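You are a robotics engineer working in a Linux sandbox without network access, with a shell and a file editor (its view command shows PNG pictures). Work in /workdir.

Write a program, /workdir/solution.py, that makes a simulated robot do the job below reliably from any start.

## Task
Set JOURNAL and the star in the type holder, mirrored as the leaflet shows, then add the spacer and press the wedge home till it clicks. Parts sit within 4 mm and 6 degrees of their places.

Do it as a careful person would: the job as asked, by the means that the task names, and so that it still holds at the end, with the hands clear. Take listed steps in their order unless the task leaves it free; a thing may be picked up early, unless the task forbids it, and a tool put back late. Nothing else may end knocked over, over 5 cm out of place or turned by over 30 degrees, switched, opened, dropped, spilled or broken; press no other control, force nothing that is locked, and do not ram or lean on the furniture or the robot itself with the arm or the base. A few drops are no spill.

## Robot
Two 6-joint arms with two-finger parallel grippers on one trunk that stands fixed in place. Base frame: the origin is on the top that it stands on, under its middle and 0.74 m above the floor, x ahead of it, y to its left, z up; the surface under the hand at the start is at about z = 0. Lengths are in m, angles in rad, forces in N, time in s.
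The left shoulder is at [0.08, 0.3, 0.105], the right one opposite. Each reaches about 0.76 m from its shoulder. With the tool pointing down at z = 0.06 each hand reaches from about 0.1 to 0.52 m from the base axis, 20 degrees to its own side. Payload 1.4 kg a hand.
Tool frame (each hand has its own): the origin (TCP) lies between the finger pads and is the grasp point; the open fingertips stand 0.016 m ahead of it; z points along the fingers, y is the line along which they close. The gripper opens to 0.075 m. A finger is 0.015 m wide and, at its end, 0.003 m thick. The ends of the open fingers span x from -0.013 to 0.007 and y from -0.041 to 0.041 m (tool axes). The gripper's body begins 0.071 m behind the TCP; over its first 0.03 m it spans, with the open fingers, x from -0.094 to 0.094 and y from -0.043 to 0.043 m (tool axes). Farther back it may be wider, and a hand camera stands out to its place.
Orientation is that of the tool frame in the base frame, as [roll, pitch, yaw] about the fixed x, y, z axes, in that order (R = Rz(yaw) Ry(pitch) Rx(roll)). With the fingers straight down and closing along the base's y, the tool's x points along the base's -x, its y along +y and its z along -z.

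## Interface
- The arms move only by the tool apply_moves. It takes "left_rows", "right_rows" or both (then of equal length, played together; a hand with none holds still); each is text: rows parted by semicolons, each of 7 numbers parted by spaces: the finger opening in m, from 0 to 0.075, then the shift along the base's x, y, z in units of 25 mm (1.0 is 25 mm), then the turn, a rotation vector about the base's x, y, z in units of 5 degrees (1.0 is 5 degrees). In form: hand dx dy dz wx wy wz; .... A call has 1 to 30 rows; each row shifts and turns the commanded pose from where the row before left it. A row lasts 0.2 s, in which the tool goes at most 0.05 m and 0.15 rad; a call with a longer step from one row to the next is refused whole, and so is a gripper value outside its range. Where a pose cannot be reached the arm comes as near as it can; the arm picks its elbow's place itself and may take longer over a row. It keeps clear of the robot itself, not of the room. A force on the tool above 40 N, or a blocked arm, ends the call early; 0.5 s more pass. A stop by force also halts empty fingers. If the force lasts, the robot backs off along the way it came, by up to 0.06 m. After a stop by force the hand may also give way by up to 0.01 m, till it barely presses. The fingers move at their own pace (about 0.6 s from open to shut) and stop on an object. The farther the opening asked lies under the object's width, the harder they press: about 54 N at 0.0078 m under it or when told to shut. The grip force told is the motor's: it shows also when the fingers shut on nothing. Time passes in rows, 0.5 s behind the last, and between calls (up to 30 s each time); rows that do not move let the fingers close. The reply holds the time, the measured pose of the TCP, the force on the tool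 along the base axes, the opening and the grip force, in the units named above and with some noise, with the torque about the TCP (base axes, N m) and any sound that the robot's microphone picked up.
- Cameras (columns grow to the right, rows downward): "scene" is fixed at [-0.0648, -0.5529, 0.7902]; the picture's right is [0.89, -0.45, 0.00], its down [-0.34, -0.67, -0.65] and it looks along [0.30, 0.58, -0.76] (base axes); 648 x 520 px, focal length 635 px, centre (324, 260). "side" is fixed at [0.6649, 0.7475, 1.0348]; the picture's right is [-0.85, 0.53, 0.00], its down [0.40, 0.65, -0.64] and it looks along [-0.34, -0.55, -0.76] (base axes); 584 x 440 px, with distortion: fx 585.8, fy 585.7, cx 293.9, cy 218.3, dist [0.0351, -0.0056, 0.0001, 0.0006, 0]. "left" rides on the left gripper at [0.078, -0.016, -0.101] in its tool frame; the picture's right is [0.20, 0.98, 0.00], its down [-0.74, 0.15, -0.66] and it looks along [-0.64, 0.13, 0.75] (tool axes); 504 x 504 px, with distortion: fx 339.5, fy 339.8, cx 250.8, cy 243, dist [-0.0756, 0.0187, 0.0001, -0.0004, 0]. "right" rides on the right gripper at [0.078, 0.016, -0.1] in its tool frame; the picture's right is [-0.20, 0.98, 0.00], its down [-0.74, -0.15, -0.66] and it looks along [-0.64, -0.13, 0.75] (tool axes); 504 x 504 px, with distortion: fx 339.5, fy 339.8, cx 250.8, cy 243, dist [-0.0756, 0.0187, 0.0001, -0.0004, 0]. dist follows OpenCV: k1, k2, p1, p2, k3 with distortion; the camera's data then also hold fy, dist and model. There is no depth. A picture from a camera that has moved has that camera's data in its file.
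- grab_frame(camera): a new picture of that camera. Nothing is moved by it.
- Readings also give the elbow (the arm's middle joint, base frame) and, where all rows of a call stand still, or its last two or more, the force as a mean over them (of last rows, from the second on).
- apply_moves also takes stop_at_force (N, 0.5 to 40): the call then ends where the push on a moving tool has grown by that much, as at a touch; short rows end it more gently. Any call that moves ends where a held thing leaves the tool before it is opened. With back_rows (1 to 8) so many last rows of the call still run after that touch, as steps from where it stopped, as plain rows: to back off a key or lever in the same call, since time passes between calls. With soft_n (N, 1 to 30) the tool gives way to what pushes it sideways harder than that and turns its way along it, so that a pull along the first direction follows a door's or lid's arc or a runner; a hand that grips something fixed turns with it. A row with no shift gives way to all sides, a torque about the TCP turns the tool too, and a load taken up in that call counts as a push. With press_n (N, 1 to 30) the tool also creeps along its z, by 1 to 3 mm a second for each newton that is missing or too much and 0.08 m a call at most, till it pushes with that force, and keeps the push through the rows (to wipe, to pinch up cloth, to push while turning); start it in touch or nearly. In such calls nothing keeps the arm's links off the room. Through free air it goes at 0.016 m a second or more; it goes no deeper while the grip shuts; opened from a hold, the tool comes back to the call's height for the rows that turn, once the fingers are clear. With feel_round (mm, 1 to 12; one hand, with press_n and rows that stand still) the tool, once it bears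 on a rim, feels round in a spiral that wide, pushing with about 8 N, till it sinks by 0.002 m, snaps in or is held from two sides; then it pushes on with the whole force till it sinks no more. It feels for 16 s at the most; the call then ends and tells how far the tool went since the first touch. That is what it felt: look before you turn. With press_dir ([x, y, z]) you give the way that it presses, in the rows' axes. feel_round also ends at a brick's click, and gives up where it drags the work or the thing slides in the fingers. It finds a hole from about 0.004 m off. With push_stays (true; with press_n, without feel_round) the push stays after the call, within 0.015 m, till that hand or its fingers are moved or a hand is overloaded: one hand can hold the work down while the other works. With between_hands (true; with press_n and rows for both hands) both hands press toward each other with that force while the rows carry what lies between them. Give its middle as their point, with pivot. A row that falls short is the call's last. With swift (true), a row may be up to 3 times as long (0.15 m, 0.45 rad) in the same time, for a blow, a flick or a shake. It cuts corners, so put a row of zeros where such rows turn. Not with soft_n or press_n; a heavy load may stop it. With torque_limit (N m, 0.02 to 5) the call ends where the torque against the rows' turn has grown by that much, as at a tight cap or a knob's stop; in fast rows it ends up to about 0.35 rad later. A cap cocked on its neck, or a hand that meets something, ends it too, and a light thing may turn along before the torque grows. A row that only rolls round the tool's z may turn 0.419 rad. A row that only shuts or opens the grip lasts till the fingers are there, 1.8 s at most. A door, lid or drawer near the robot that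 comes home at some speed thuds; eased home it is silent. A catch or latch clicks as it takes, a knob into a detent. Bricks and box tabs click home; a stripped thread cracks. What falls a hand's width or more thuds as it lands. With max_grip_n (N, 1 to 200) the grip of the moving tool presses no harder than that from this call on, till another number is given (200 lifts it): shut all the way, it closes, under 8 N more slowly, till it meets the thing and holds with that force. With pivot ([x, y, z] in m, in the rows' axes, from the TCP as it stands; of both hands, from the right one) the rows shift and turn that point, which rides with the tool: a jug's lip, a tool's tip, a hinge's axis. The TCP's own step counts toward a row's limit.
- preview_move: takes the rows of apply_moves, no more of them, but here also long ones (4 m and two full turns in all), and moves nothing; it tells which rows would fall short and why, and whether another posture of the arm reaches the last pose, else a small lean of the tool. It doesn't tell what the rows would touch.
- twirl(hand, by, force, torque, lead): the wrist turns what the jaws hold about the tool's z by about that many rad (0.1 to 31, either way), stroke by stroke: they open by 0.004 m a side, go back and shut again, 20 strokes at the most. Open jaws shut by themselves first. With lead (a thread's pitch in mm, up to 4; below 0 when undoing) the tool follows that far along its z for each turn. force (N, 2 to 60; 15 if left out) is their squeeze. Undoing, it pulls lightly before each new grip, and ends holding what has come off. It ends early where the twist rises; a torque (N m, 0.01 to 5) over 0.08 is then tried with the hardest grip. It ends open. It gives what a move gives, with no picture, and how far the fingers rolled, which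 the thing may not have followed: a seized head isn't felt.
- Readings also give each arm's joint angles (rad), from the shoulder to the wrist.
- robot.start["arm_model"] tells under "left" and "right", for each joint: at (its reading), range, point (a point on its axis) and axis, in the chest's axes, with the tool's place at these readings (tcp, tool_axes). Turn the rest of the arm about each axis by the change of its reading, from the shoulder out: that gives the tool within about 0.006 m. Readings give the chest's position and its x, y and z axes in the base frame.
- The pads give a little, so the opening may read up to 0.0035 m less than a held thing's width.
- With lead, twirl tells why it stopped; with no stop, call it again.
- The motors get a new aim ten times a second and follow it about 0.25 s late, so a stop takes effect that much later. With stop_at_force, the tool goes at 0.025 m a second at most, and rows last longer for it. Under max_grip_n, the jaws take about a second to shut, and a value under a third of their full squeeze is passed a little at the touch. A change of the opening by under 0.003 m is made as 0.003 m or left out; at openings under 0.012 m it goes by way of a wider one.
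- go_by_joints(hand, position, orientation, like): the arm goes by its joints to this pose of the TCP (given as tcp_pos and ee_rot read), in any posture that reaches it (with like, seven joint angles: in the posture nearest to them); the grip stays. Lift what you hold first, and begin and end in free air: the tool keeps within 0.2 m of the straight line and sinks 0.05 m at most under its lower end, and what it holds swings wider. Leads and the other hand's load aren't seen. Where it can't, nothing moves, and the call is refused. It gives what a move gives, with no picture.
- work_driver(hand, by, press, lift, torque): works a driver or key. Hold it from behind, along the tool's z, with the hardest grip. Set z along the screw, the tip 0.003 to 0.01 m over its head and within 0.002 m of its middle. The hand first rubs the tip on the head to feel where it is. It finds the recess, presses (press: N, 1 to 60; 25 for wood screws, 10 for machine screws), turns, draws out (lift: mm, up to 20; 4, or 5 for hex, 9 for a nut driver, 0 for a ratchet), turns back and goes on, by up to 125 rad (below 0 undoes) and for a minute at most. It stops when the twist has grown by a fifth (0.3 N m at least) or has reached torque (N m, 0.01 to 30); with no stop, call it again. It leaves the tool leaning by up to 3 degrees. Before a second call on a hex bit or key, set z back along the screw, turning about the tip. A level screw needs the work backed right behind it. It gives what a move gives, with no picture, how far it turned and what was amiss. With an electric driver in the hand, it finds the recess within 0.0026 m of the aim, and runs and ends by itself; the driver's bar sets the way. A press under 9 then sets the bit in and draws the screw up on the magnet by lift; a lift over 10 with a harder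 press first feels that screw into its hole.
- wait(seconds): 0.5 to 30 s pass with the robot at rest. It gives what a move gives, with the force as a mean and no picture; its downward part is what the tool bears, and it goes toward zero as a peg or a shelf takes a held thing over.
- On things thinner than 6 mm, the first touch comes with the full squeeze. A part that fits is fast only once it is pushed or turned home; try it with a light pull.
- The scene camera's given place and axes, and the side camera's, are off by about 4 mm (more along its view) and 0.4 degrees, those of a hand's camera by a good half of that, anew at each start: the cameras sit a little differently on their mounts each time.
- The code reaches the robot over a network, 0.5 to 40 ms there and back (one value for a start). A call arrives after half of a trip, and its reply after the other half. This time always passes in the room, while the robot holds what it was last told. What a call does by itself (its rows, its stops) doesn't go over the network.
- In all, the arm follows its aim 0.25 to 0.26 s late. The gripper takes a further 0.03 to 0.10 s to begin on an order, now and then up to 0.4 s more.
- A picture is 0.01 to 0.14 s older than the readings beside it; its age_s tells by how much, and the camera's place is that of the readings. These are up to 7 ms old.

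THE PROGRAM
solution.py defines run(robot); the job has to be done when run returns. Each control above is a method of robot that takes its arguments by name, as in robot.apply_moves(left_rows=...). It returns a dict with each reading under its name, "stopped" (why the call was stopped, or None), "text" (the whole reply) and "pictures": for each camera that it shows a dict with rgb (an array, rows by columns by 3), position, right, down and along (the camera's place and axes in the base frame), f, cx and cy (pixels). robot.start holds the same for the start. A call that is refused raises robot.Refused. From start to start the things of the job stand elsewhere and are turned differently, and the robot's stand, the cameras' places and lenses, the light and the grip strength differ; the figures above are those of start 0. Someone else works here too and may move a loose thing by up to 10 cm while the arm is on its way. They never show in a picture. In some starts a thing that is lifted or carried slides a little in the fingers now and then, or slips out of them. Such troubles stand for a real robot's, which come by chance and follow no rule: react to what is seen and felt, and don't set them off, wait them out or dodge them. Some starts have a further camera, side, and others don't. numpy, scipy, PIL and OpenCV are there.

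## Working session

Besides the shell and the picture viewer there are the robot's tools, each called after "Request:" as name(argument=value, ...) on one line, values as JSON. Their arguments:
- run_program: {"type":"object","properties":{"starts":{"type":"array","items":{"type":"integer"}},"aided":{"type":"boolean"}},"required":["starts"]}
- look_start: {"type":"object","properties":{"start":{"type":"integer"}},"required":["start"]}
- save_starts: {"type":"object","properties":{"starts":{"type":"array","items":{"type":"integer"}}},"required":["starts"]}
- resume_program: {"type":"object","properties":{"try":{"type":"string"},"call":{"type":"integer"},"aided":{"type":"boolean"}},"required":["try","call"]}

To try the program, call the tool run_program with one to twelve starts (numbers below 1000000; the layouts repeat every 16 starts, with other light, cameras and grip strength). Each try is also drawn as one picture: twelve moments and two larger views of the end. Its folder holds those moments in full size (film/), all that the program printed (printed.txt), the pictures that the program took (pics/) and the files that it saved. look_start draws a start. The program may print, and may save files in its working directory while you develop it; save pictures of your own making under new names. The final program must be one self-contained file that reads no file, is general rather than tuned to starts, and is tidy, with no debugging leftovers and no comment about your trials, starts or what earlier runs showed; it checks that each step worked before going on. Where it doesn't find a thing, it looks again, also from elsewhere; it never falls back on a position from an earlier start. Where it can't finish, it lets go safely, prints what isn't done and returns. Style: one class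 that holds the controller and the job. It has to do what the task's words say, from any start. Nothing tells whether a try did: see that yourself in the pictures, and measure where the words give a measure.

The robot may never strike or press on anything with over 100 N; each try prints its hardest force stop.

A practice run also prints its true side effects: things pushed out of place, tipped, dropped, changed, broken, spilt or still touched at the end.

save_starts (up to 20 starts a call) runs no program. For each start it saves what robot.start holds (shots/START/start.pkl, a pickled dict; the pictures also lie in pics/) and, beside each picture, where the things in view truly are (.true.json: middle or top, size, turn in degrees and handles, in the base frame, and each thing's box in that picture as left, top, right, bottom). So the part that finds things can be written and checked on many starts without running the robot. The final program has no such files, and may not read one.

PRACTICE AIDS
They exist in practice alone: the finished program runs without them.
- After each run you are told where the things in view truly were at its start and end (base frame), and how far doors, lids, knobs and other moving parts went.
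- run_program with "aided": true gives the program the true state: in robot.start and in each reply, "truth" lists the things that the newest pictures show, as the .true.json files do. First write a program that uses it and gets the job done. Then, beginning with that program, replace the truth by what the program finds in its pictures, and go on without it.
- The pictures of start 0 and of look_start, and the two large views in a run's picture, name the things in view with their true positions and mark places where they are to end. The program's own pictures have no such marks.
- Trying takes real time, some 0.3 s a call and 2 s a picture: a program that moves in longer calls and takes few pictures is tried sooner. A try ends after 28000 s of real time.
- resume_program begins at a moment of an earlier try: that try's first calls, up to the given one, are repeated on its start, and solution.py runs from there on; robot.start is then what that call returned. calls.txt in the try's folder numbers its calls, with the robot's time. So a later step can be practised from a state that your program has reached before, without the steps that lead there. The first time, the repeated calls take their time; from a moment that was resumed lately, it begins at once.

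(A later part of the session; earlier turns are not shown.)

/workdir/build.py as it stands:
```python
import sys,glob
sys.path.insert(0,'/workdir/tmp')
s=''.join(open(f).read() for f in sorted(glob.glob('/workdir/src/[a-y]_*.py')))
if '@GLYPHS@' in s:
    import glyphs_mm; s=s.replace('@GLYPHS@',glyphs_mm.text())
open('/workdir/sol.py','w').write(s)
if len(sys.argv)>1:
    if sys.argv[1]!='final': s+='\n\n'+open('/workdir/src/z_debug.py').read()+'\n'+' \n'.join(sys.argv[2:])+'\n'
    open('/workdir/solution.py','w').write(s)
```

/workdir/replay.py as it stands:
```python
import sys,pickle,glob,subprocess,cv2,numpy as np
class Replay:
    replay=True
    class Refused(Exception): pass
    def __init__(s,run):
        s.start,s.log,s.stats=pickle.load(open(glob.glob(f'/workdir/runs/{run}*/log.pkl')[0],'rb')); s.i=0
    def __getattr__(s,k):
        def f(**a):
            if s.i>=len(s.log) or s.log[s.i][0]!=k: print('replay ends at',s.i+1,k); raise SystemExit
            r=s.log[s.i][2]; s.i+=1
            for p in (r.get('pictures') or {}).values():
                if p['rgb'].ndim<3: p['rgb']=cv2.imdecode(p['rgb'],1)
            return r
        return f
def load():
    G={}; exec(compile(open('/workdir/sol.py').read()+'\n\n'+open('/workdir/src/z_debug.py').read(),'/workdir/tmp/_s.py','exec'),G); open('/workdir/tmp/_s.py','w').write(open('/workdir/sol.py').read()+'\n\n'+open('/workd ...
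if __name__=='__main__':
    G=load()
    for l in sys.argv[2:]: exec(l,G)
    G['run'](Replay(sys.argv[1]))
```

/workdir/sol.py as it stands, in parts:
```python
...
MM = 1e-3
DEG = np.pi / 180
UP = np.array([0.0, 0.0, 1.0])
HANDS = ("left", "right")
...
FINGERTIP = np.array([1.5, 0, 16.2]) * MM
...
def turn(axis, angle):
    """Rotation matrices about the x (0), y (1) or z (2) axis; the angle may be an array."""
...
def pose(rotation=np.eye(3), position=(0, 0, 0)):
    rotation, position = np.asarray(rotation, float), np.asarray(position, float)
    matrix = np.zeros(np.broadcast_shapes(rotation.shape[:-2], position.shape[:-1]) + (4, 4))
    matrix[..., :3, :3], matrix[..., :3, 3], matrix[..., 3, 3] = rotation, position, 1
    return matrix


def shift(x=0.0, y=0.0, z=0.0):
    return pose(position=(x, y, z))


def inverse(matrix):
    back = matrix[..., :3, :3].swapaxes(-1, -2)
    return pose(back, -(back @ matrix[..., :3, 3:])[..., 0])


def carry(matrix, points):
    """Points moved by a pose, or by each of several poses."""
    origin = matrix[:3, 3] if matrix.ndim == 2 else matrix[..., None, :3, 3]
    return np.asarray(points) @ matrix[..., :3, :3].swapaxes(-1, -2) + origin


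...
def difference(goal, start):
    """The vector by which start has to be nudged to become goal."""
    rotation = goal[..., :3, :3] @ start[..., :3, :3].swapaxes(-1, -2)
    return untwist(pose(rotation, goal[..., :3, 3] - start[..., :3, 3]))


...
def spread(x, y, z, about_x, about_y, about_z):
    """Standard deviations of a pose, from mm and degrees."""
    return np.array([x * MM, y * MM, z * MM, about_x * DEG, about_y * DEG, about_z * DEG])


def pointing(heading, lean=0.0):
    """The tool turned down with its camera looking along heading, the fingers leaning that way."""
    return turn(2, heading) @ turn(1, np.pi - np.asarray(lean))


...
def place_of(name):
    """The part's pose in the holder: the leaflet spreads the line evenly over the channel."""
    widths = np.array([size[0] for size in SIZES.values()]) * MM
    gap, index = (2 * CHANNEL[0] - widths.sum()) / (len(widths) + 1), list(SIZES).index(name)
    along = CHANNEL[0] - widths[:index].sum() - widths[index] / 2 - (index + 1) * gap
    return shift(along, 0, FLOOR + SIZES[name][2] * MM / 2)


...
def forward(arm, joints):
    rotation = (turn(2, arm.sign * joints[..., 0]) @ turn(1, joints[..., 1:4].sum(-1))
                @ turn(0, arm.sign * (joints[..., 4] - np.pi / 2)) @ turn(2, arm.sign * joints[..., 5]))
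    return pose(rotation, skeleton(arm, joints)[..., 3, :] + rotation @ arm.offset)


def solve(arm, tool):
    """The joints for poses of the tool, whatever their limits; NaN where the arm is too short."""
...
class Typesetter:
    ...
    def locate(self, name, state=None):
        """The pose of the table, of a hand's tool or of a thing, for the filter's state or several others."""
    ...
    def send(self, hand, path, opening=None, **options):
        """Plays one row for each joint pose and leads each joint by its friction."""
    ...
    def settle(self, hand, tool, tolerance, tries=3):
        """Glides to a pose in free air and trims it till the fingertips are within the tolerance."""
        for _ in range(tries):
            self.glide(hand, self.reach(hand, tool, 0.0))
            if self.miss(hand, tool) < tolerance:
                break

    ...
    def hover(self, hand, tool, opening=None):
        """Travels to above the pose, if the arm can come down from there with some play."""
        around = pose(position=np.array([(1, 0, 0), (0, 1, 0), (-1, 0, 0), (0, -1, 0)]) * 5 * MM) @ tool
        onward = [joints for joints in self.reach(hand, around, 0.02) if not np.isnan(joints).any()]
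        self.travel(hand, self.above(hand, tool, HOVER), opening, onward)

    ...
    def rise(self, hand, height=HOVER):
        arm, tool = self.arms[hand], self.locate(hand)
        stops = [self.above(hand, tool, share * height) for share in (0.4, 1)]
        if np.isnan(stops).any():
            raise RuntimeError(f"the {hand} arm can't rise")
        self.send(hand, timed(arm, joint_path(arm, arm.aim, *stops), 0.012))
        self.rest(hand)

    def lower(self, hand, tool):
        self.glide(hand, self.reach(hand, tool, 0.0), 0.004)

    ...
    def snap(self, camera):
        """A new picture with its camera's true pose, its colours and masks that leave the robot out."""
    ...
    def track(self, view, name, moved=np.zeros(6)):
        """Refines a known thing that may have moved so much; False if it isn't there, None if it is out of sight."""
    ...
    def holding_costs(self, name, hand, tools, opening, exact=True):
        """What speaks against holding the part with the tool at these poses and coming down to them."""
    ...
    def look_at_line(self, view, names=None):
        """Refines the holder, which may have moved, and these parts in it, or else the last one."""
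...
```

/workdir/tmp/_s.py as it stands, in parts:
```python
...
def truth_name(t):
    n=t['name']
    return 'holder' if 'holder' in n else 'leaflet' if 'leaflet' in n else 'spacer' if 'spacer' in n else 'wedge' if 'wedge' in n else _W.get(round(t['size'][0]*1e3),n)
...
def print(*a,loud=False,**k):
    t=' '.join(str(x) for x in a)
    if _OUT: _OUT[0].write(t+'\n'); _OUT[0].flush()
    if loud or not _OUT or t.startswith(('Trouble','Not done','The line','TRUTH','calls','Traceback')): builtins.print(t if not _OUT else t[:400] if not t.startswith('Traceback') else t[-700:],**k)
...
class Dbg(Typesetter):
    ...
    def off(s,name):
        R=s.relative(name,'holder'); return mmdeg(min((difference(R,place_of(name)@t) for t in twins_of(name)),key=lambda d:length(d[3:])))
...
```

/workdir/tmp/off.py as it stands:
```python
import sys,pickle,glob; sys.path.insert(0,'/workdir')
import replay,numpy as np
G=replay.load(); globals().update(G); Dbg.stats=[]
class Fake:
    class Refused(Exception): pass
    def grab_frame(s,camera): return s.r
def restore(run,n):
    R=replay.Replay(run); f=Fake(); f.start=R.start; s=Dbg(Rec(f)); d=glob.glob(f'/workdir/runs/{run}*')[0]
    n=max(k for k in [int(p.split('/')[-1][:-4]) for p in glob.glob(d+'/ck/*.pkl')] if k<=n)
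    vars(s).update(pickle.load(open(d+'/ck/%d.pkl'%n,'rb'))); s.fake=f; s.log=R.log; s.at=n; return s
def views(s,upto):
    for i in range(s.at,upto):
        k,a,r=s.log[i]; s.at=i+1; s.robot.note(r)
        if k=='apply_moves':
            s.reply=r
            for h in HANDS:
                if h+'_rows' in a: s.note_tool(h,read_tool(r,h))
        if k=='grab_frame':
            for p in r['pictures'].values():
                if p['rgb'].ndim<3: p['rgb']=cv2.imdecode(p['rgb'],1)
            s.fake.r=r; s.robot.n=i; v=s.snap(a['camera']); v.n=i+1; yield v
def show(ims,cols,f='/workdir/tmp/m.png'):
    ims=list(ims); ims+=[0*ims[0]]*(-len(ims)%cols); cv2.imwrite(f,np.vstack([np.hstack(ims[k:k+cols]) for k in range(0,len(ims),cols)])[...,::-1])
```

```bash
cd /workdir && cat > tmp/lg.py <<'E'
import sys,pickle,glob,numpy as np
st,log,_=pickle.load(open(glob.glob(f'/workdir/runs/{sys.argv[1]}*')[0]+'/log.pkl','rb'))
for i in range(int(sys.argv[2])-1,int(sys.argv[3])):
    k,a,r=log[i]
    if k=='apply_moves':
        h='left' if 'left_rows' in a else 'right'; rows=np.array([x.split() for x in a[h+'_rows'].split(';')],float)
        print(i+1,h[0],len(rows),'cmd',(rows[:,1:4].sum(0)*25).round(1),a.get('press_n',''),'pos',(np.array(r[h+'_tcp_pos'])*1e3).round(1),'rot',np.degrees(r[h+'_ee_rot']).round(0),'F',r[h+'_force'],'w',r[h+'_grip_width'],r.get('heard') or '')
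    elif k=='grab_frame': print(i+1,'pic')
E
python3 tmp/lg.py 020_start1 642 677; python3 tmp/lg.py 020_start3 655 669; python3 tmp/v.py 020_start3 652-716 s=300 c=5 crop=110,60,390,340
```

```text
642 pic
643 l 4 cmd [ -1.2  -0.8 -21.5]  pos [334.7  56.2  68.2] rot [ 176.   -6. -107.] F [-0.4, 0.3, -0.3] w 0.0 
644 l 3 cmd [0.3 0.  3.1]  pos [333.9  56.4  68.1] rot [ 176.   -6. -107.] F [0.9, -0.6, -0.7] w 0.0 
645 l 3 cmd [ 0.8 -0.5  2.5]  pos [334.4  56.4  69.2] rot [ 176.   -6. -107.] F [0.1, 0.0, -1.2] w 0.0 
646 pic
647 l 3 cmd [-1.1 -0.5 -6. ]  pos [334.6  55.9  65.3] rot [ 177.   -6. -107.] F [0.5, -0.4, 0.6] w 0.0 
648 pic
649 l 4 cmd [ -0.7  -0.6 -10.2]  pos [335.   55.3  61.2] rot [ 177.   -6. -107.] F [2.8, -1.7, 3.8] w 0.0 
650 l 12 cmd [0. 0. 0.] 12 pos [336.9  54.9  59.4] rot [ 178.   -7. -107.] F [0.7, 2.2, 12.3] w 0.0 
651 l 12 cmd [0. 0. 0.] 18 pos [336.7  55.   58.9] rot [ 179.   -7. -107.] F [0.2, 4.3, 17.7] w 0.0 
652 l 12 cmd [0. 0. 0.] 24 pos [336.8  55.1  58.2] rot [ 179.   -8. -107.] F [-1.4, 7.1, 22.9] w 0.0 
653 l 12 cmd [0. 0. 0.] 30 pos [336.3  55.7  54.4] rot [ 179.   -9. -107.] F [-3.4, 9.2, 29.3] w 0.0 
654 l 7 cmd [-1.1  0.9 52.9]  pos [335.7  56.8  59.8] rot [ 179.   -8. -107.] F [-1.9, 3.0, 3.4] w 0.0 
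655 l 2 cmd [0. 0. 0.]  pos [334.5  55.3  49.6] rot [ 178.   -6. -107.] F [0.3, -0.4, -0.2] w 0.0749 
656 pic
657 l 5 cmd [-6.4  1.6 29.5]  pos [325.6  58.2  75.2] rot [ 176.   -5. -107.] F [0.6, -0.1, -0.9] w 0.0749 
659 l 3 cmd [ 1.3  1.1 34.5]  pos [327.5  58.9 109.9] rot [ 177.   -5. -107.] F [0.2, 0.5, 0.0] w 0.0 
660 l 4 cmd [ 11.   -5.2 -21.7]  pos [339.2  53.4  94.1] rot [ 177.   -6. -107.] F [0.3, -0.1, 1.3] w 0.0 
661 l 3 cmd [-3.2  1.7 -3.9]  pos [335.3  55.5  86.1] rot [ 176.   -6. -107.] F [-1.9, 0.4, -0.2] w 0.0 
662 l 3 cmd [-1.   0.1  4.7]  pos [333.8  55.3  88.3] rot [ 176.   -6. -107.] F [-0.7, -0.1, -0.6] w 0.0 
663 pic
664 l 4 cmd [  3.6  -2.5 -22.2]  pos [338.3  52.8  71.7] rot [ 177.   -6. -107.] F [-0.5, 0.1, 0.2] w 0.0 
665 l 3 cmd [-3.3  2.5 -1.4]  pos [335.2  55.5  67.1] rot [ 176.   -6. -107.] F [0.3, -0.3, -0.8] w 0.0 
666 l 3 cmd [-2.   0.4  3.3]  pos [333.4  56.   69.4] rot [ 177.   -6. -107.] F [0.9, 0.2, 0.1] w 0.0 
667 pic
668 l 3 cmd [ 1.2 -2.  -7.8]  pos [335.2  54.7  66.5] rot [ 177.   -6. -107.] F [-0.2, -0.7, 0.0] w 0.0 
669 l 3 cmd [-1.   0.1 -1.9]  pos [333.3  54.4  63.2] rot [ 177.   -6. -107.] F [0.2, 0.4, 0.1] w 0.0 
670 l 3 cmd [0.8 0.8 1.6]  pos [333.5  54.7  63.2] rot [ 177.   -6. -107.] F [0.0, 0.5, 0.6] w 0.0 
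671 pic
672 l 4 cmd [ 0.8 -0.  -7.9]  pos [334.2  54.7  60.9] rot [ 177.   -6. -107.] F [-0.7, -0.2, 3.7] w 0.0 
673 l 12 cmd [0. 0. 0.] 12 pos [335.   53.5  59.8] rot [ 178.   -7. -107.] F [-1.2, 2.4, 11.4] w 0.0 
674 l 12 cmd [0. 0. 0.] 18 pos [333.2  54.3  58.7] rot [ 177.   -8. -107.] F [-0.6, 5.0, 17.3] w 0.0 snap
675 l 7 cmd [-9.8  6.3 52.6]  pos [323.6  61.1  74.5] rot [ 176.   -7. -107.] F [-0.9, -0.4, -0.4] w 0.0 
676 l 2 cmd [0. 0. 0.]  pos [324.2  61.9  76.6] rot [ 176.   -6. -107.] F [-0.6, -0.1, 0.1] w 0.0749 
677 pic
655 r 4 cmd [ -0.   -0.6 -22.5]  pos [ 471.7 -300.    91.3] rot [180. -10.  66.] F [0.5, 0.5, 0.2] w 0.0 
656 pic
657 r 4 cmd [  0.8  -0.1 -23.2]  pos [ 473.6 -300.1   71.9] rot [179. -10.  66.] F [-0.6, 0.0, 0.2] w 0.0 
658 r 3 cmd [-0.4  2.6 -1.6]  pos [ 473.2 -298.7   69.7] rot [180. -10.  66.] F [0.3, 0.3, 0.3] w 0.0 
659 pic
660 r 3 cmd [-0.2  0.3 -7.2]  pos [ 473.2 -299.    63.4] rot [179. -10.  66.] F [0.0, -0.2, -0.3] w 0.0 
661 pic
662 r 4 cmd [-0.2 -0.1 -8.2]  pos [ 474.2 -298.7   61. ] rot [179. -10.  66.] F [-0.1, -1.5, 4.3] w 0.0 
663 r 12 cmd [0. 0. 0.] 12 pos [ 475.4 -299.2   59.8] rot [178. -11.  67.] F [-1.4, -3.1, 10.3] w 0.0 
664 r 12 cmd [0. 0. 0.] 18 pos [ 477.  -299.9   58.7] rot [177. -12.  67.] F [-3.9, -3.2, 16.6] w 0.0 
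665 r 12 cmd [0. 0. 0.] 24 pos [ 477.  -300.2   57.7] rot [177. -13.  67.] F [-6.9, -4.6, 23.0] w 0.0 
666 r 12 cmd [0. 0. 0.] 30 pos [ 478.  -300.6   52.5] rot [176. -14.  67.] F [-10.8, -6.3, 28.0] w 0.0 
667 r 7 cmd [-1.8  0.4 53.2]  pos [ 478.6 -297.7   60.3] rot [176. -12.  67.] F [-3.1, -1.7, 7.3] w 0.0 
668 r 2 cmd [0. 0. 0.]  pos [ 487.4 -300.8   54.6] rot [175. -12.  67.] F [0.5, -1.2, 6.0] w 0.0745 
669 pic
```

View /workdir/tmp/m.png

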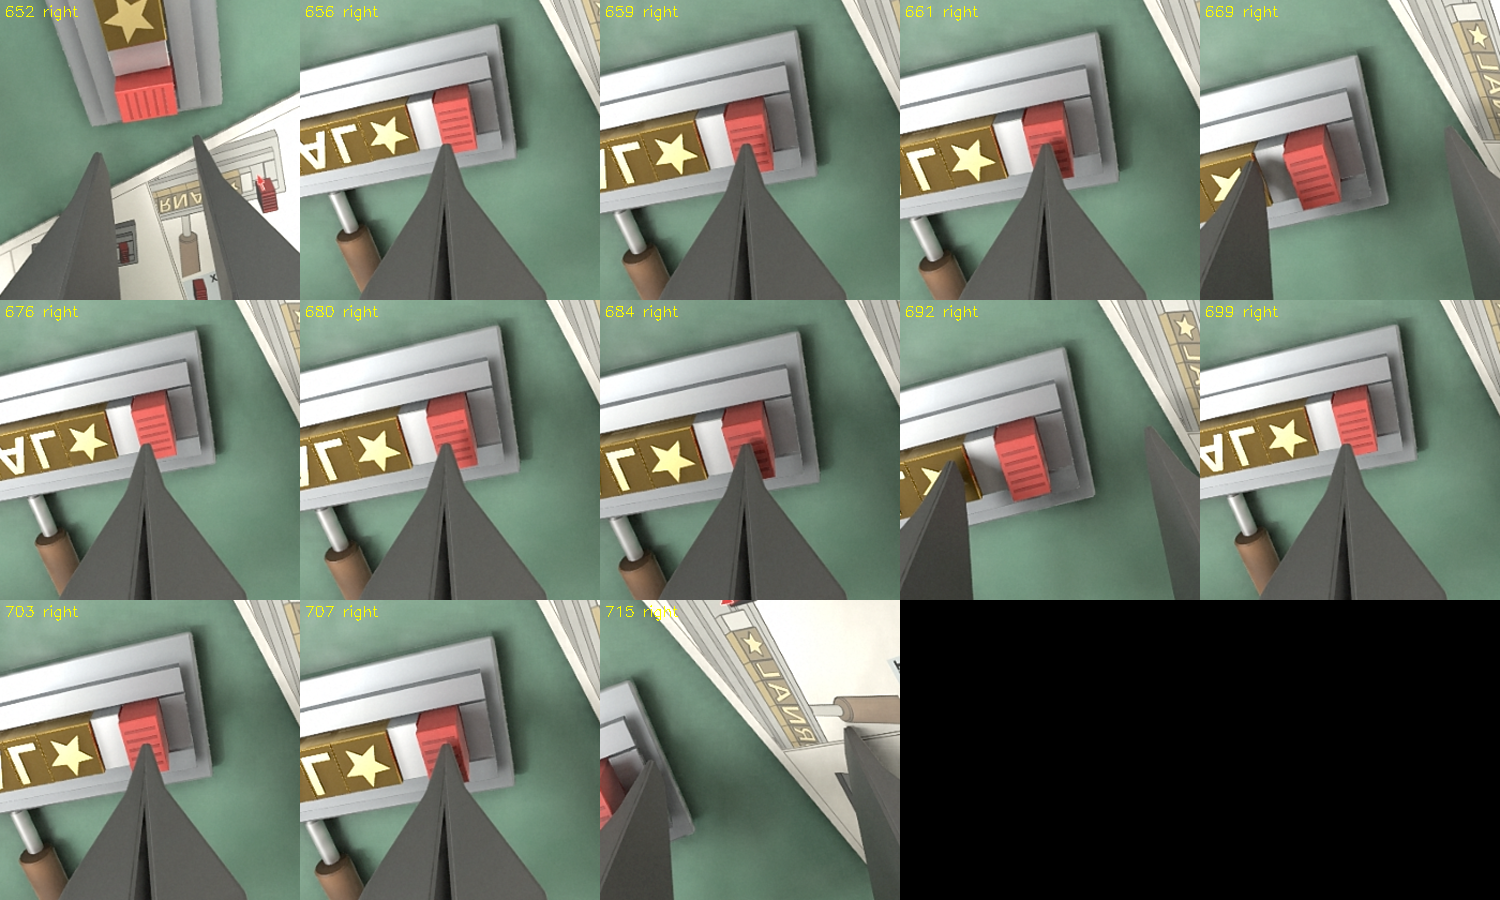

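```bash
cd /workdir && cat > tmp/tr.py <<'E'
exec(open('/workdir/tmp/off.py').read())
st,log,_=pickle.load(open(glob.glob(f'/workdir/runs/{sys.argv[1]}*')[0]+'/log.pkl','rb')); tr={}; last=None
names=sys.argv[4:]
for i,(k,a,r) in enumerate(log[:int(sys.argv[3])]):
    new={truth_name(t):t for t in r.get('truth') or []}; tr.update(new)
    if i+1>=int(sys.argv[2]) and new and 'holder' in tr:
        t=tr['holder']; H=pose(turn(2,t['yaw']*DEG),np.array(t['centre'])*[1,1,0])@shift(y=-.059)
        x=' | '.join('%s %s y%.1f t%s'%(n,((carry(inverse(H),tr[n]['centre'])-place_of(n)[:3,3])*1e3).round(1).tolist(),(tr[n]['yaw']-t['yaw']+180)%360-180,tr[n]['tilt']) for n in names if n in new)+' H %s %s'%(t['centre'],t['yaw'])
        if x!=last: print(i+1,x)
        last=x
if len(sys.argv)<5: print(tr['wedge'])
E
python3 tmp/tr.py 020_start3 650 710 wedge spacer; python3 tmp/tr.py 020_start1 634 678 wedge spacer;  python3 tmp/tr.py 020_start4 1018 1045 wedge spacer; python3 tmp/tr.py 020_start1 677 677 | tail -1; grep -h -A12 "press_n" runs/019_start2/calls.txt | head -5;  python3 tmp/lg.py 019_start2 405 417;  python3 tmp/lg.py 020_start5 908 918
```

```text
650 wedge [0.8, 0.9, 1.0] y-1.0 t0 | spacer [2.0, 1.2, 0.5] y0.0 t0 H [0.37, -0.317, 0.012] 157.0
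662 wedge [-0.2, 0.5, 1.0] y-1.0 t1 | spacer [2.0, 1.2, 0.5] y0.0 t0 H [0.37, -0.317, 0.012] 157.0
663 wedge [-0.2, 0.5, 1.0] y0.0 t4 | spacer [2.0, 1.2, 0.5] y0.0 t0 H [0.37, -0.317, 0.012] 157.0
664 wedge [-1.1, 0.1, 1.0] y0.0 t10 | spacer [2.0, 1.2, 0.5] y0.0 t0 H [0.37, -0.317, 0.012] 157.0
666 wedge [-1.5, 1.0, 1.0] y0.0 t12 | spacer [2.0, 1.2, 0.5] y0.0 t0 H [0.37, -0.317, 0.012] 157.0
667 wedge [-1.1, 0.1, 2.0] y0.0 t7 | spacer [1.1, 0.8, 0.5] y0.0 t0 H [0.37, -0.317, 0.012] 157.0
668 wedge [0.8, 0.9, 1.0] y1.0 t0 | spacer [1.1, 0.8, 0.5] y0.0 t0 H [0.37, -0.317, 0.012] 157.0
685 wedge [-0.2, 0.5, 1.0] y0.0 t1 | spacer [1.1, 0.8, 0.5] y0.0 t0 H [0.37, -0.317, 0.012] 157.0
686 wedge [-1.1, 0.1, 1.0] y0.0 t8 | spacer [1.1, 0.8, 0.5] y0.0 t0 H [0.37, -0.317, 0.012] 157.0
687 wedge [-1.1, 0.1, 1.0] y0.0 t10 | spacer [1.1, 0.8, 0.5] y0.0 t0 H [0.37, -0.317, 0.012] 157.0
689 wedge [-1.1, 0.1, 1.0] y0.0 t12 | spacer [1.1, 0.8, 0.5] y0.0 t0 H [0.37, -0.317, 0.012] 157.0
690 wedge [-0.2, 0.5, 1.0] y0.0 t2 | spacer [1.1, 0.8, 0.5] y0.0 t0 H [0.37, -0.317, 0.012] 157.0
691 wedge [0.8, 0.9, 1.0] y1.0 t0 | spacer [1.1, 0.8, 0.5] y0.0 t0 H [0.37, -0.317, 0.012] 157.0
708 wedge [-0.2, 0.5, 1.0] y1.0 t1 | spacer [1.1, 0.8, 0.5] y0.0 t0 H [0.37, -0.317, 0.012] 157.0
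709 wedge [-1.1, 0.1, 1.0] y0.0 t10 | spacer [1.1, 0.8, 0.5] y0.0 t0 H [0.37, -0.317, 0.012] 157.0
710 wedge [-1.1, 0.1, 1.0] y0.0 t11 | spacer [1.1, 0.8, 0.5] y0.0 t0 H [0.37, -0.317, 0.012] 157.0
634 wedge [0.1, -0.1, 1.0] y0.0 t2 | spacer [1.1, 0.4, 0.5] y-180.0 t0 H [0.389, -0.043, 0.012] -92.0
635 wedge [1.1, -0.1, 1.0] y1.0 t0 | spacer [1.1, 0.4, 0.5] y-180.0 t0 H [0.389, -0.043, 0.012] -92.0
649 wedge [1.1, -0.1, 1.0] y0.0 t1 | spacer [1.1, 0.4, 0.5] y-180.0 t0 H [0.389, -0.043, 0.012] -92.0
650 wedge [2.0, 0.9, 1.0] y-1.0 t6 | spacer [1.1, 0.4, 0.5] y-180.0 t0 H [0.389, -0.043, 0.012] -92.0
653 wedge [2.0, 0.9, 1.0] y-1.0 t5 | spacer [1.1, 0.4, 0.5] y-180.0 t0 H [0.389, -0.043, 0.012] -92.0
654 wedge [1.0, 0.9, 1.0] y-2.0 t4 | spacer [2.1, 0.5, 0.5] y-180.0 t0 H [0.389, -0.043, 0.012] -92.0
655 wedge [1.1, -0.1, 1.0] y-1.0 t0 | spacer [2.1, 0.5, 0.5] y-180.0 t0 H [0.389, -0.043, 0.012] -92.0
672 wedge [2.1, -0.1, 1.0] y-1.0 t1 | spacer [2.1, 0.5, 0.5] y-180.0 t0 H [0.389, -0.043, 0.012] -92.0
673 wedge [2.0, 0.9, 1.0] y-1.0 t5 | spacer [2.1, 0.5, 0.5] y-180.0 t0 H [0.389, -0.043, 0.012] -92.0
674 wedge [1.1, -0.1, 0.0] y-1.0 t0 | spacer [2.1, 0.5, 0.5] y-180.0 t0 H [0.389, -0.043, 0.012] -92.0
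1018 wedge [1.3, -0.4, 13.0] y1.0 t1 | spacer [2.1, -0.9, 0.5] y1.0 t0 H [0.233, -0.086, 0.012] 147.0
1019 wedge [2.1, 0.1, 5.0] y1.0 t1 | spacer [2.1, -0.9, 0.5] y1.0 t0 H [0.233, -0.086, 0.012] 147.0
1021 wedge [17.4, 0.5, 1.0] y0.0 t2 | spacer [3.0, -0.3, 0.5] y0.0 t0 H [0.233, -0.086, 0.012] 147.0
1022 wedge [17.4, 0.5, 1.0] y1.0 t2 | spacer [3.0, -0.3, 0.5] y1.0 t1 H [0.233, -0.086, 0.012] 147.0
1024 wedge [17.4, 0.5, 1.0] y0.0 t2 | spacer [2.1, -0.9, 0.5] y0.0 t1 H [0.233, -0.086, 0.012] 147.0
1025 wedge [-156.6, 46.1, -21.0] y-51.0 t90 | spacer [2.1, -0.9, 0.5] y0.0 t0 H [0.233, -0.086, 0.012] 147.0
1037 wedge [-156.6, 46.1, -21.0] y-51.0 t90 | spacer [-0.6, -0.3, -2.5] y155.0 t90 H [0.233, -0.086, 0.012] 147.0
1038 wedge [-156.6, 46.1, -21.0] y-51.0 t90 | spacer [-1.5, -0.8, -2.5] y-179.0 t94 H [0.233, -0.086, 0.012] 147.0
1039 wedge [-156.6, 46.1, -21.0] y-51.0 t90 | spacer [-1.5, -0.8, -1.5] y-179.0 t97 H [0.233, -0.086, 0.012] 147.0
1040 wedge [-156.6, 46.1, -21.0] y-51.0 t90 | spacer [-1.5, -0.8, -1.5] y-179.0 t100 H [0.233, -0.086, 0.012] 147.0
1041 wedge [-156.6, 46.1, -21.0] y-51.0 t90 | spacer [-1.5, -0.8, -2.5] y74.0 t90 H [0.233, -0.086, 0.012] 147.0
1042 wedge [-156.6, 46.1, -21.0] y-51.0 t90 | spacer [-0.6, -0.3, -2.5] y107.0 t90 H [0.233, -0.086, 0.012] 147.0
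1044 wedge [-156.6, 46.1, -21.0] y-51.0 t90 | spacer [-0.6, -0.3, -2.5] y167.0 t90 H [0.233, -0.086, 0.012] 147.0
{'name': 'red wedge', 'centre': [0.333, 0.047, 0.029], 'size': [0.016, 0.025, 0.03], 'yaw': -93.0, 'tilt': 0, 'foot_top_z': [0.014, 0.044]}
405 pic
406 l 3 cmd [-0.9  0.4 -6.6]  pos [268.1 191.   65.5] rot [ 176.   -6. -105.] F [-0.6, 0.1, -0.2] w 0.0 
407 l 3 cmd [-1.2  0.6  0.3]  pos [266.5 191.4  64.5] rot [ 176.   -6. -105.] F [0.9, -1.2, -0.4] w 0.0 
408 pic
409 l 4 cmd [ 0.4 -0.1 -8. ]  pos [267.2 190.9  61.4] rot [ 176.   -7. -105.] F [0.4, 0.4, 5.0] w 0.0 
410 l 12 cmd [0. 0. 0.] 12 pos [268.1 190.1  60.7] rot [ 177.   -7. -105.] F [0.2, 1.8, 12.9] w 0.0 
411 l 12 cmd [0. 0. 0.] 18 pos [268.9 189.8  60.4] rot [ 177.   -7. -105.] F [-0.5, 5.1, 19.1] w 0.0 
412 l 12 cmd [0. 0. 0.] 24 pos [266.2 190.7  58.1] rot [ 177.   -8. -105.] F [-1.2, 5.7, 24.3] w 0.0 snap
413 l 7 cmd [ 0.6 -0.1 51.5]  pos [265.3 189.6  80.4] rot [ 176.   -7. -105.] F [-0.6, 0.4, -1.1] w 0.0 
414 l 2 cmd [0. 0. 0.]  pos [266.  190.6  81.3] rot [ 176.   -7. -105.] F [-0.4, 1.3, 0.2] w 0.0748 
415 pic
417 l 12 cmd [-144.2  289.1   77. ]  pos [125.3 479.3 155.5] rot [ 179.   14. -110.] F [-0.2, 0.5, -0.4] w 0.0748 
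908 pic
909 r 4 cmd [-1.   0.4 -8.2]  pos [324.4 -24.4  63.8] rot [-178.   -5.  -32.] F [-0.6, 0.3, 0.7] w 0.0 
910 r 12 cmd [0. 0. 0.] 12 pos [324.8 -22.3  61.7] rot [-178.   -6.  -31.] F [-1.2, 1.2, 10.3] w 0.0 
911 r 12 cmd [0. 0. 0.] 18 pos [324.8 -22.7  60.7] rot [-177.   -7.  -32.] F [-3.7, 0.2, 16.8] w 0.0 
912 r 12 cmd [0. 0. 0.] 24 pos [324.2 -24.2  59.3] rot [-177.   -7.  -32.] F [-6.5, -0.6, 23.4] w 0.0 snap
913 r 7 cmd [-0.3 -1.3 52.9]  pos [323.9 -26.3  69. ] rot [-178.   -6.  -31.] F [-0.5, -0.1, 0.7] w 0.0 
914 r 2 cmd [0. 0. 0.]  pos [323.5 -26.1  63.1] rot [-179.   -5.  -31.] F [1.0, 0.5, -0.6] w 0.075 
915 pic
916 r 4 cmd [-2.3 -3.6 23. ]  pos [320.9 -30.4  83.3] rot [180.  -4. -31.] F [0.5, -0.1, -0.7] w 0.075 
918 l 3 cmd [-4.   0.1 -1.4]  pos [127.  487.5 162.2] rot [ 180.   15. -109.] F [-0.4, -0.6, 0.1] w 0.0746 
```

```bash
cd /workdir && python3 tmp/lg.py 020_start4 1017 1026; python3 tmp/v.py 020_start4 1018-1029 s=300 c=5 crop=110,60,390,340; cp tmp/m.png tmp/m1.png; for i in 5 6 7; do echo == $i; cut -c1-170 runs/020_start$i/v.txt | sed -n '/SET spacer/,$p' | grep -vE "track .* None|examine|stops so" | head -24; done
```

```text
1017 r 3 cmd [-0.   0.9 -1.2]  pos [340.2 -88.4  55.4] rot [-178.    1.  150.] F [1.9, 0.2, -0.1] w 0.0244 
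1018 pic
1019 r 5 cmd [ -1.4   0.2 -11.3]  pos [339.5 -87.8  47.4] rot [-178.    1.  150.] F [1.2, 0.2, 0.2] w 0.0244 
1020 pic
1021 r 2 cmd [0. 0. 0.]  pos [339.5 -87.6  46.9] rot [-178.    1.  150.] F [-0.1, 0.0, 0.3] w 0.0354 
1022 r 6 cmd [ 1.6  0.3 48.3]  pos [339.7 -87.5  89. ] rot [-177.    1.  150.] F [0.9, -0.5, -0.3] w 0.0354 
1023 pic
1025 r 29 cmd [ 1.   2.1 21.2]  pos [341.9 -84.5 114.3] rot [178.  -6. -29.] F [1.3, 0.2, 0.3] w 0.0 
1026 r 4 cmd [  0.   -0.7 -23. ]  pos [341.1 -85.   94.6] rot [178.  -6. -29.] F [1.2, 0.7, 0.9] w 0.0 
== 5
#626 t515 SET spacer [-1.9  0.3  1.  -1.1 -2.9  0.9]
#626 t515 -- end set spacer from 594
#665 t515 plan wedge right table lean 0 -> 0  tip [1. 4. 0.] camside -0.7 [ 0.18 -0.01] 24.8s 39
#685 t547 -- end set wedge from 626
#770 t548 plan wedge left table lean -38 -> 52  tip [-1.6  0.  -3.8] camside 0.4 [ 0.18 -0.01] 26.2s 84
#793 t588 -- end set wedge from 685
#797 t588 plan wedge right holder lean 7 -> 7  tip [ 7.8  0.  -2. ] camside -1.0  5.5s 4
#814 t613   held wedge [-3.3  0.3 51.9  0.2 -0.7  0.1] F [-1.7, -1.8, -2.1]
#816 t614   held wedge [-0.7 -0.5 26.5 -0.  -0.2  0. ] F [-0.5, 0.1, -0.3]
#819 t617   held wedge [-1.1  0.5 11.5  0.1  0.3 -0.1] F [0.2, 0.2, 0.4]
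#821 t618   held wedge [-1.6  0.1  7.9  0.  -0.2 -0.2] F [1.5, 0.9, 5.4]
#824 t621 SET wedge [-0.6  0.3  8.5 -0.6  5.5 -0.3]
#824 t621 -- end set wedge from 793
#828 t621 plan wedge right holder lean 2 -> 7  tip [ 7.8  0.  -2. ] camside -1.0  3.9s 4
#838 t631   track wedge False (0.43, 1.0, 122)
#838 t631   in hand wedge [-2.1 -0.1  0.9 -0.3 13.7 -0.1] w 0.0244 45.6
#841 t633   in hand wedge [-2.1 -0.1  1.  -0.5 13.2 -0.1] w 0.0244 45.9
#841 t633   held wedge [-1.  -1.1 49.4  0.3  0.1 -0.3] F [0.2, 1.0, -0.4]
#843 t634   in hand wedge [-2.1 -0.1  0.8 -0.6 12.7 -0. ] w 0.0244 45.7
#843 t634   held wedge [-1.   0.5 29.3  0.1 -0.7  0.1] F [-0.3, -0.3, -0.4]
#845 t636   in hand wedge [-2.1 -0.1  1.  -0.7 12.7 -0.1] w 0.0244 45.6
#845 t636   held wedge [-1.7  0.5 12.2 -0.1 -0.2  0.2] F [0.4, 0.3, 0.8]
#847 t638   in hand wedge [-2.2 -0.1  1.1 -0.7 12.6 -0.1] w 0.0244 46.3
#847 t638   held wedge [-1.9 -0.   8.2  0.2 -0.2  0.2] F [-0.3, -0.5, 4.5]
== 6
#572 t594 SET spacer [ 1.6  0.1 -0.6  0.8 -0.   0.2]
#572 t594 -- end set spacer from 533
#627 t594 plan wedge right table lean 53 -> -38  tip [ 2.6  0.  -3.2] camside 0.7 [0.21 0.08] 19.6s 55
   #635 apply_moves stopped in row 3 (right hand): the force on the tool passed its limit at 45 N (the readings are from after the stop); the commanded pose is now the me
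Trouble (set wedge): the right arm stopped: stopped in row 3 (right hand): the force on the tool passed its limit at 45 N (the readings are from after the stop); the comm
#635 t610 -- end set wedge from 572
#664 t612 plan wedge right table lean 53 -> -38  tip [ 2.6  0.  -3.2] camside 0.7 [0.21 0.08] 17.4s 28
   #672 apply_moves stopped in row 3 (right hand): the force on the tool passed its limit at 45 N (the readings are from after the stop); the commanded pose is now the me
Trouble (set wedge): the right arm stopped: stopped in row 3 (right hand): the force on the tool passed its limit at 45 N (the readings are from after the stop); the comm
#672 t626 -- end set wedge from 635
#701 t628 plan wedge right table lean 53 -> -38  tip [ 2.6  0.  -3.2] camside 0.7 [0.21 0.08] 18.2s 28
   #709 apply_moves stopped in row 3 (right hand): the force on the tool passed its limit at 46 N (the readings are from after the stop); the commanded pose is now the me
Trouble (set wedge): the right arm stopped: stopped in row 3 (right hand): the force on the tool passed its limit at 46 N (the readings are from after the stop); the comm
#709 t643 -- end set wedge from 672
#738 t645 plan wedge right table lean 53 -> -38  tip [ 2.6  0.  -3.2] camside 0.7 [0.21 0.08] 16.6s 28
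   #746 apply_moves stopped in row 3 (right hand): the force on the tool passed its limit at 45 N (the readings are from after the stop); the commanded pose is now the me
Trouble (set wedge): the right arm stopped: stopped in row 3 (right hand): the force on the tool passed its limit at 45 N (the readings are from after the stop); the comm
#746 t659 -- end set wedge from 709
#775 t661 plan wedge right table lean 53 -> -38  tip [ 2.6  0.  -3.2] camside 0.7 [0.21 0.08] 16.7s 28
   #783 apply_moves stopped in row 3 (right hand): the force on the tool passed its limit at 46 N (the readings are from after the stop); the commanded pose is now the me
Trouble (set wedge): the right arm stopped: stopped in row 3 (right hand): the force on the tool passed its limit at 46 N (the readings are from after the stop); the comm
#783 t675 -- end set wedge from 746
#812 t677 plan wedge right table lean 53 -> -38  tip [ 2.6  0.  -3.2] camside 0.7 [0.21 0.08] 18.3s 28
   #820 apply_moves stopped in row 2 (right hand): the force on the tool passed its limit at 47 N (the readings are from after the stop); the commanded pose is now the me
== 7
#764 t550 SET spacer [ 0.9 -0.2 -0.8  0.5 -0.4 -0.1]
#764 t550 -- end set spacer from 719
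#805 t550 plan wedge right table lean -38 -> 52  tip [ 1.6  0.  -3.8] camside -0.4 [ 0.18 -0.61] 17.3s 41
#825 t584 -- end set wedge from 764
#829 t584 plan wedge right holder lean 8 -> 7  tip [-4.1  0.  -0.5] camside 1.0  4.7s 4
#842 t599   held wedge [ 0.7  0.2 52.7  0.2  0.4  0. ] F [-0.7, -0.4, -1.1]
#844 t601   held wedge [ 2.   0.  27.6  0.1 -0.5  0.4] F [-3.8, -1.0, -1.6]
#847 t603   held wedge [ 0.3 -0.7  8.7 -0.2 -0.1 -0. ] F [4.2, 0.6, 1.3]
#850 t606   held wedge [ 0.2 -0.  14.3 -0.1  0.3 -0.1] F [-0.7, -1.9, -0.9]
#853 t608   held wedge [ 0.4  0.6 12.7  0.1 -0.1  0.1] F [-0.6, -0.4, 0.3]
#855 t610   held wedge [ 0.3 -0.   1.1  0.1 -0.3  0.1] F [0.7, -0.4, -0.1]
#858 t613 SET wedge [ 1.  -0.1  1.3 -0.1 -0.4  0. ]
#858 t613 -- end set wedge from 825
#858 t613 plan spacer NONE
Trouble (set spacer): no grasp brings it to the holder
#858 t613 -- end set spacer from 858
#864 t626   decide False [('spacer', 0.44, 0.44)] 
#869 t638   decide True [('spacer', 0.48, 0.48)] ('vs truth [25. 43. 36.] 172 tilt 70/0', 'holder')
#869 t638 -- end find spacer from 858
#874 t647 -- end check J from 869
#874 t647 plan spacer NONE
Trouble (set spacer): no grasp brings it to the holder
#874 t647 -- end set spacer from 874
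#880 t659   decide False [('spacer', 0.48, 0.43), ('spacer', 0.47, 0.47)] 
```

View /workdir/tmp/m1.png

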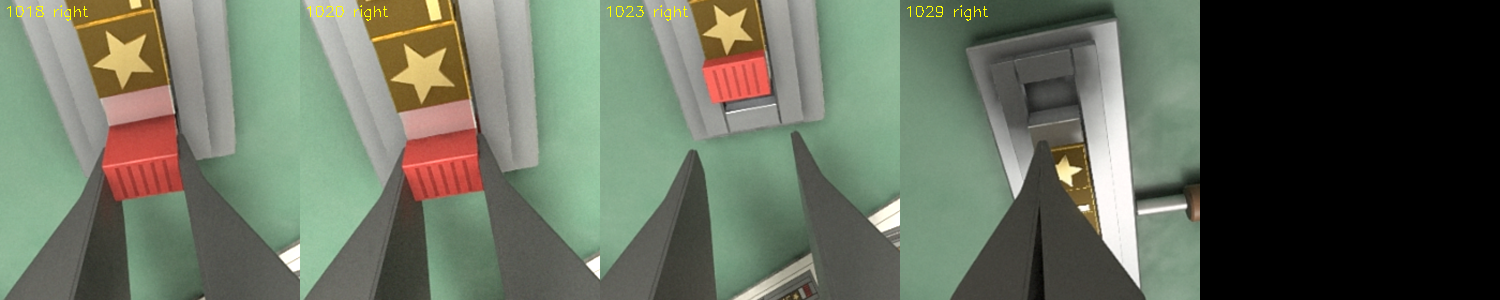

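```bash
cd /workdir && python3 tmp/lg.py 020_start6 628 636; grep -B4 -A3 "isn't where" runs/020_start7/v.txt | cut -c1-150 | grep -v "None\|-- end" | head -40;  grep -B3 "isn't where" runs/020_start3/v.txt | cut -c1-150 | head -8; grep -E "identify|survey" runs/020_start7/v.txt | cut -c1-110 | head -16; python3 tmp/v.py 020_start6 628-672 s=400 c=3
```

```text
629 r 14 cmd [ 171.1 -215.3  -38.3]  pos [ 302.7 -238.3   74. ] rot [175.  51. 138.] F [0.0, -0.2, 0.2] w 0.0429 
630 pic
631 r 5 cmd [  2.6   0.3 -31.4]  pos [ 306.6 -238.2   46.2] rot [173.  52. 136.] F [0.2, 1.0, 0.0] w 0.0429 
632 pic
633 r 4 cmd [ -0.5  -0.1 -22.4]  pos [ 308.9 -235.6   37.1] rot [174.  51. 138.] F [-3.5, -3.6, 17.7] w 0.0429 
634 r 4 cmd [ -3.5  -2.9 -12.7]  pos [ 308.3 -234.3   33.8] rot [174.  51. 139.] F [-4.9, -6.1, 30.8] w 0.0429 
635 r 3 cmd [-3.1 -4.4 -8.9]  pos [ 303.9 -235.7   33.9] rot [177.  50. 142.] F [0.3, -0.6, 1.8] w 0.0429 
636 r 7 cmd [ 0.6 -0.6 57.8]  pos [ 305.9 -235.1   87. ] rot [175.  50. 140.] F [0.5, -0.2, -1.3] w 0.0429 
#183 t209 plan U right holder lean -0 -> -0  tip [0. 0. 1.] camside 1.0  1.8s 4
#186 t212   track U False (0.15, 1.0, 239)
#186 t212   track U False (0.17, 1.0, 217)
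#186 t212  identify [0.352, -0.115] U vs truth [-19.  19.  -1.] 2 tilt 0/0
Trouble (set U): it isn't where it was
#193 t214 plan U right holder lean -0 -> -0  tip [0. 0. 1.] camside 1.0  2.0s 4
--
#537 t341 plan A right holder lean 23 -> 22  tip [-2.7  0.   3.8] camside 0.9  2.5s 4
#540 t346   track A False (0.15, 1.0, 256)
#540 t346   track A False (0.17, 1.0, 257)
#540 t346  identify [0.244, 0.167] A vs truth [-35.  11.  -1.] 2 tilt 0/0
Trouble (set A): it isn't where it was
#547 t350 plan A right holder lean 23 -> 22  tip [-2.7  0.   3.8] camside 0.9  1.6s 4
--
#590 t386 plan L right holder lean -0 -> -0  tip [-4.  0.  1.] camside 1.0  1.3s 4
#593 t389   track L False (0.23, 1.0, 213)
#593 t389   track L False (0.26, 1.0, 213)
#593 t389  identify [0.256, -0.116] L vs truth [-18.  12.  -1.] 2 tilt 0/0
Trouble (set L): it isn't where it was
#600 t391 plan L right holder lean -0 -> -0  tip [-4.  0.  1.] camside 1.0  1.6s 4
--
#631 t415 plan star right holder lean 0 -> -0  tip [0. 0. 1.] camside 1.0  1.6s 4
#634 t423   track star False (0.16, 1.0, 250)
#634 t423   track star False (0.27, 1.0, 250)
#634 t423  identify [-0.008, -0.161] star vs truth [-17.  -1.  -0.] 2 tilt 0/0
Trouble (set star): it isn't where it was
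#640 t436   track J False (0.24, 1.0, 113)
#640 t436   track O False (0.45, 1.0, 159)
#152 t141   track U False (0.16, 1.0, 240)
#152 t141  identify [0.279, 0.157] star vs truth [-35.  19.  -0.] 5 tilt 0/0
#152 t141  identify [0.07, 0.135] U vs truth [-34.   2.  -0.] 5 tilt 0/0
Trouble (set U): it isn't where it was
--
#280 t235   track N False (0.19, 1.0, 264)
#280 t235   track N False (0.17, 1.0, 263)
#280 t235  identify [0.164, -0.102] N vs truth [-17.   9.  -0.] 4 tilt 0/0
#38 t49 survey done; outward [20, 70] vs truth [ -9.  23. -12.] 3 tilt 0/0 | vs truth [  -1.    4. -133.] -1 t
#38 t49 -- end survey the table from 0
#43 t55  identify [0.281, 0.174] A vs truth [ 2.  9. -0.] 2 tilt 0/0
#46 t58  identify [0.271, -0.115] L vs truth [-2.  9. -1.] 2 tilt 0/0
#49 t60  identify [0.363, -0.126] U vs truth [-3.  5. -1.] 1 tilt 0/0
#52 t64  identify [0.007, -0.153] star vs truth [ 1.  4. -1.] 0 tilt 0/0
#57 t71  identify [0.144, -0.296] N vs truth [-4.  5. -0.] 2 tilt 0/0
#60 t74  identify [0.417, -0.54] O vs truth [ 9. 14. -1.] 2 tilt 0/0
#60 t74  identify [0.303, -0.543] R vs truth [ 9. 11. -0.] 2 tilt 0/0
#63 t76  identify [0.217, -0.454] J vs truth [ 4.  6. -0.] 2 tilt 0/0
#186 t212  identify [0.352, -0.115] U vs truth [-19.  19.  -1.] 2 tilt 0/0
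#540 t346  identify [0.244, 0.167] A vs truth [-35.  11.  -1.] 2 tilt 0/0
#593 t389  identify [0.256, -0.116] L vs truth [-18.  12.  -1.] 2 tilt 0/0
#634 t423  identify [-0.008, -0.161] star vs truth [-17.  -1.  -0.] 2 tilt 0/0
```

View /workdir/tmp/m.png

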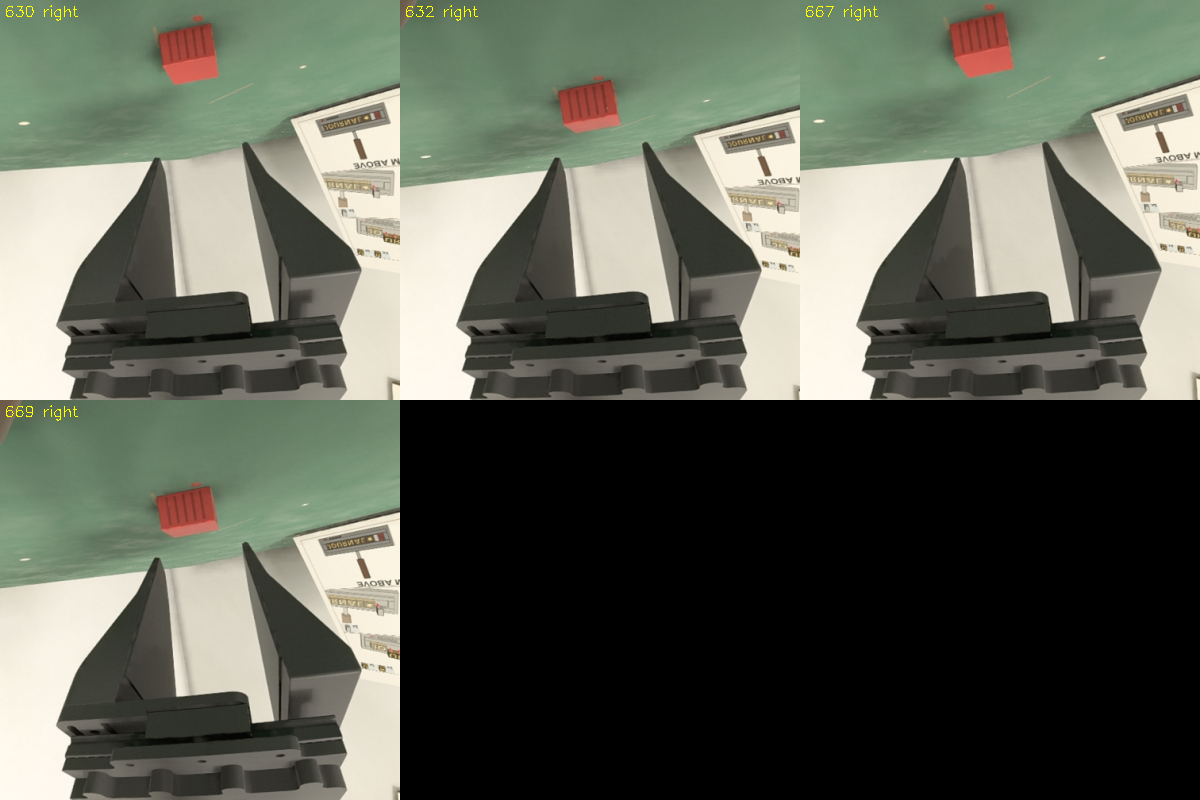

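```bash
cd /workdir && cat > tmp/x1.py <<'E'
def _press(s):
    heading, lean = (grid.ravel() for grid in np.meshgrid(np.arange(0, 360, 10), np.arange(-25, 41, 5)))
    contacts = FINGERTIP + np.outer(np.tanh(lean / 15), [4 * MM, 0, 0])
    touches = pose(pointing(heading * DEG, lean * DEG)) @ pose(position=-contacts)
    def tools(height): return shift(*carry(s.locate("wedge"), s.models["wedge"].half * UP) + height * UP) @ touches
    costs = np.array([s.holding_costs("wedge", hand, tools(0), 0.0) for hand in HANDS])
    hand, touch = HANDS[costs.argmin() // len(touches)], costs.argmin() % len(touches)
    s.hover(hand, tools(0)[touch], 0.0); arm=s.arms[hand]
    for height in (30 * MM, 10 * MM, 4 * MM):
        s.settle(hand, tools(height)[touch], MM); s.look_at_line(s.snap(hand))
    s.lower(hand, tools(-3 * MM)[touch]); q0=arm.aim.copy(); D=[];TT=[]
    def state(tag):
        T=forward(arm,arm.joints); J=difference(forward(arm,arm.joints+1e-6*np.eye(6)),T).T/1e-6
        W=np.r_[s.reply[hand+'_force'],s.reply[hand+'_moment']]; d=solve(arm,arm.command)-arm.joints
        v=s.snap(hand); s.track(v,'holder',spread(.2,.2,0,0,0,.1)); r=s.track(v,'wedge',spread(.7,.2,.2,.5,3,.5))
        H=s.locate('holder')[:3,:3]
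        print(tag,'F_h',(H.T@W[:3]).round(1),'d',(d/DEG).round(2),'tau',(J.T@W).round(2),'tilt true',s.robot.truth['wedge']['tilt'],'est',r,s.off('wedge')[[0,1,3,4]],s.reply.get('heard') or '',loud=True)
        D.append(d);TT.append(J.T@W); return J,W
    state('touch')
    for dv in ([0,0,-8],[0,0,-16],[5,0,-16],[0,5,-16],[-5,0,-16],[0,-5,-16],[0,0,-4]):
        s.send(hand,[solve(arm,shift(*np.array(dv)*MM)@forward(arm,q0))]*3); state(dv)
    D=np.array(D);TT=np.array(TT); K=np.array([-np.polyfit(D[:,j],TT[:,j],1)[0] for j in range(6)]); print('K',K,loud=True)
    s.send(hand,[q0]*3); s.rise(hand); s.clicked=True
Dbg.press_wedge=_press
E
python3 build.py dbg "Dbg.V=1" "Dbg.RESUME=('020_start3',652)" "$(cat tmp/x1.py)"; python3 - <<'E'
import pickle,glob,numpy as np
for run in sorted(glob.glob('/workdir/runs/020*')):
    st,log,_=pickle.load(open(run+'/log.pkl','rb')); F=np.array([r[('left' if 'left_rows' in a else 'right')+'_force'] for k,a,r in log if k=='apply_moves' and 'press_n' not in a])
    print(run[-6:],len(F),np.percentile(np.linalg.norm(F,axis=1),[50,90,99]).round(1),np.sort(np.linalg.norm(F,axis=1))[-6:].round(),np.sort(F[:,2])[-6:].round())
E
```

```text
start1 268 [1.3 2.3 4.8] [4. 4. 5. 5. 5. 7.] [2. 3. 3. 4. 4. 6.]
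start3 344 [ 1.1  2.5 13.9] [11. 14. 14. 14. 17. 20.] [ 7.  7.  7. 11. 12. 13.]
start4 435 [1.2 2.3 5.3] [ 5.  5.  6.  6.  6. 11.] [ 4.  5.  5.  6.  6. 11.]
start5 337 [1.2 2.2 5.6] [ 5.  5.  6.  6.  6. 10.] [ 2.  3.  4.  4.  5. 10.]
start6 326 [ 1.3  2.7 34.1] [34. 34. 34. 35. 35. 35.] [33. 33. 33. 34. 34. 35.]
start7 478 [1.2 2.4 5.3] [5. 6. 6. 6. 6. 6.] [1. 1. 1. 1. 2. 2.]
```

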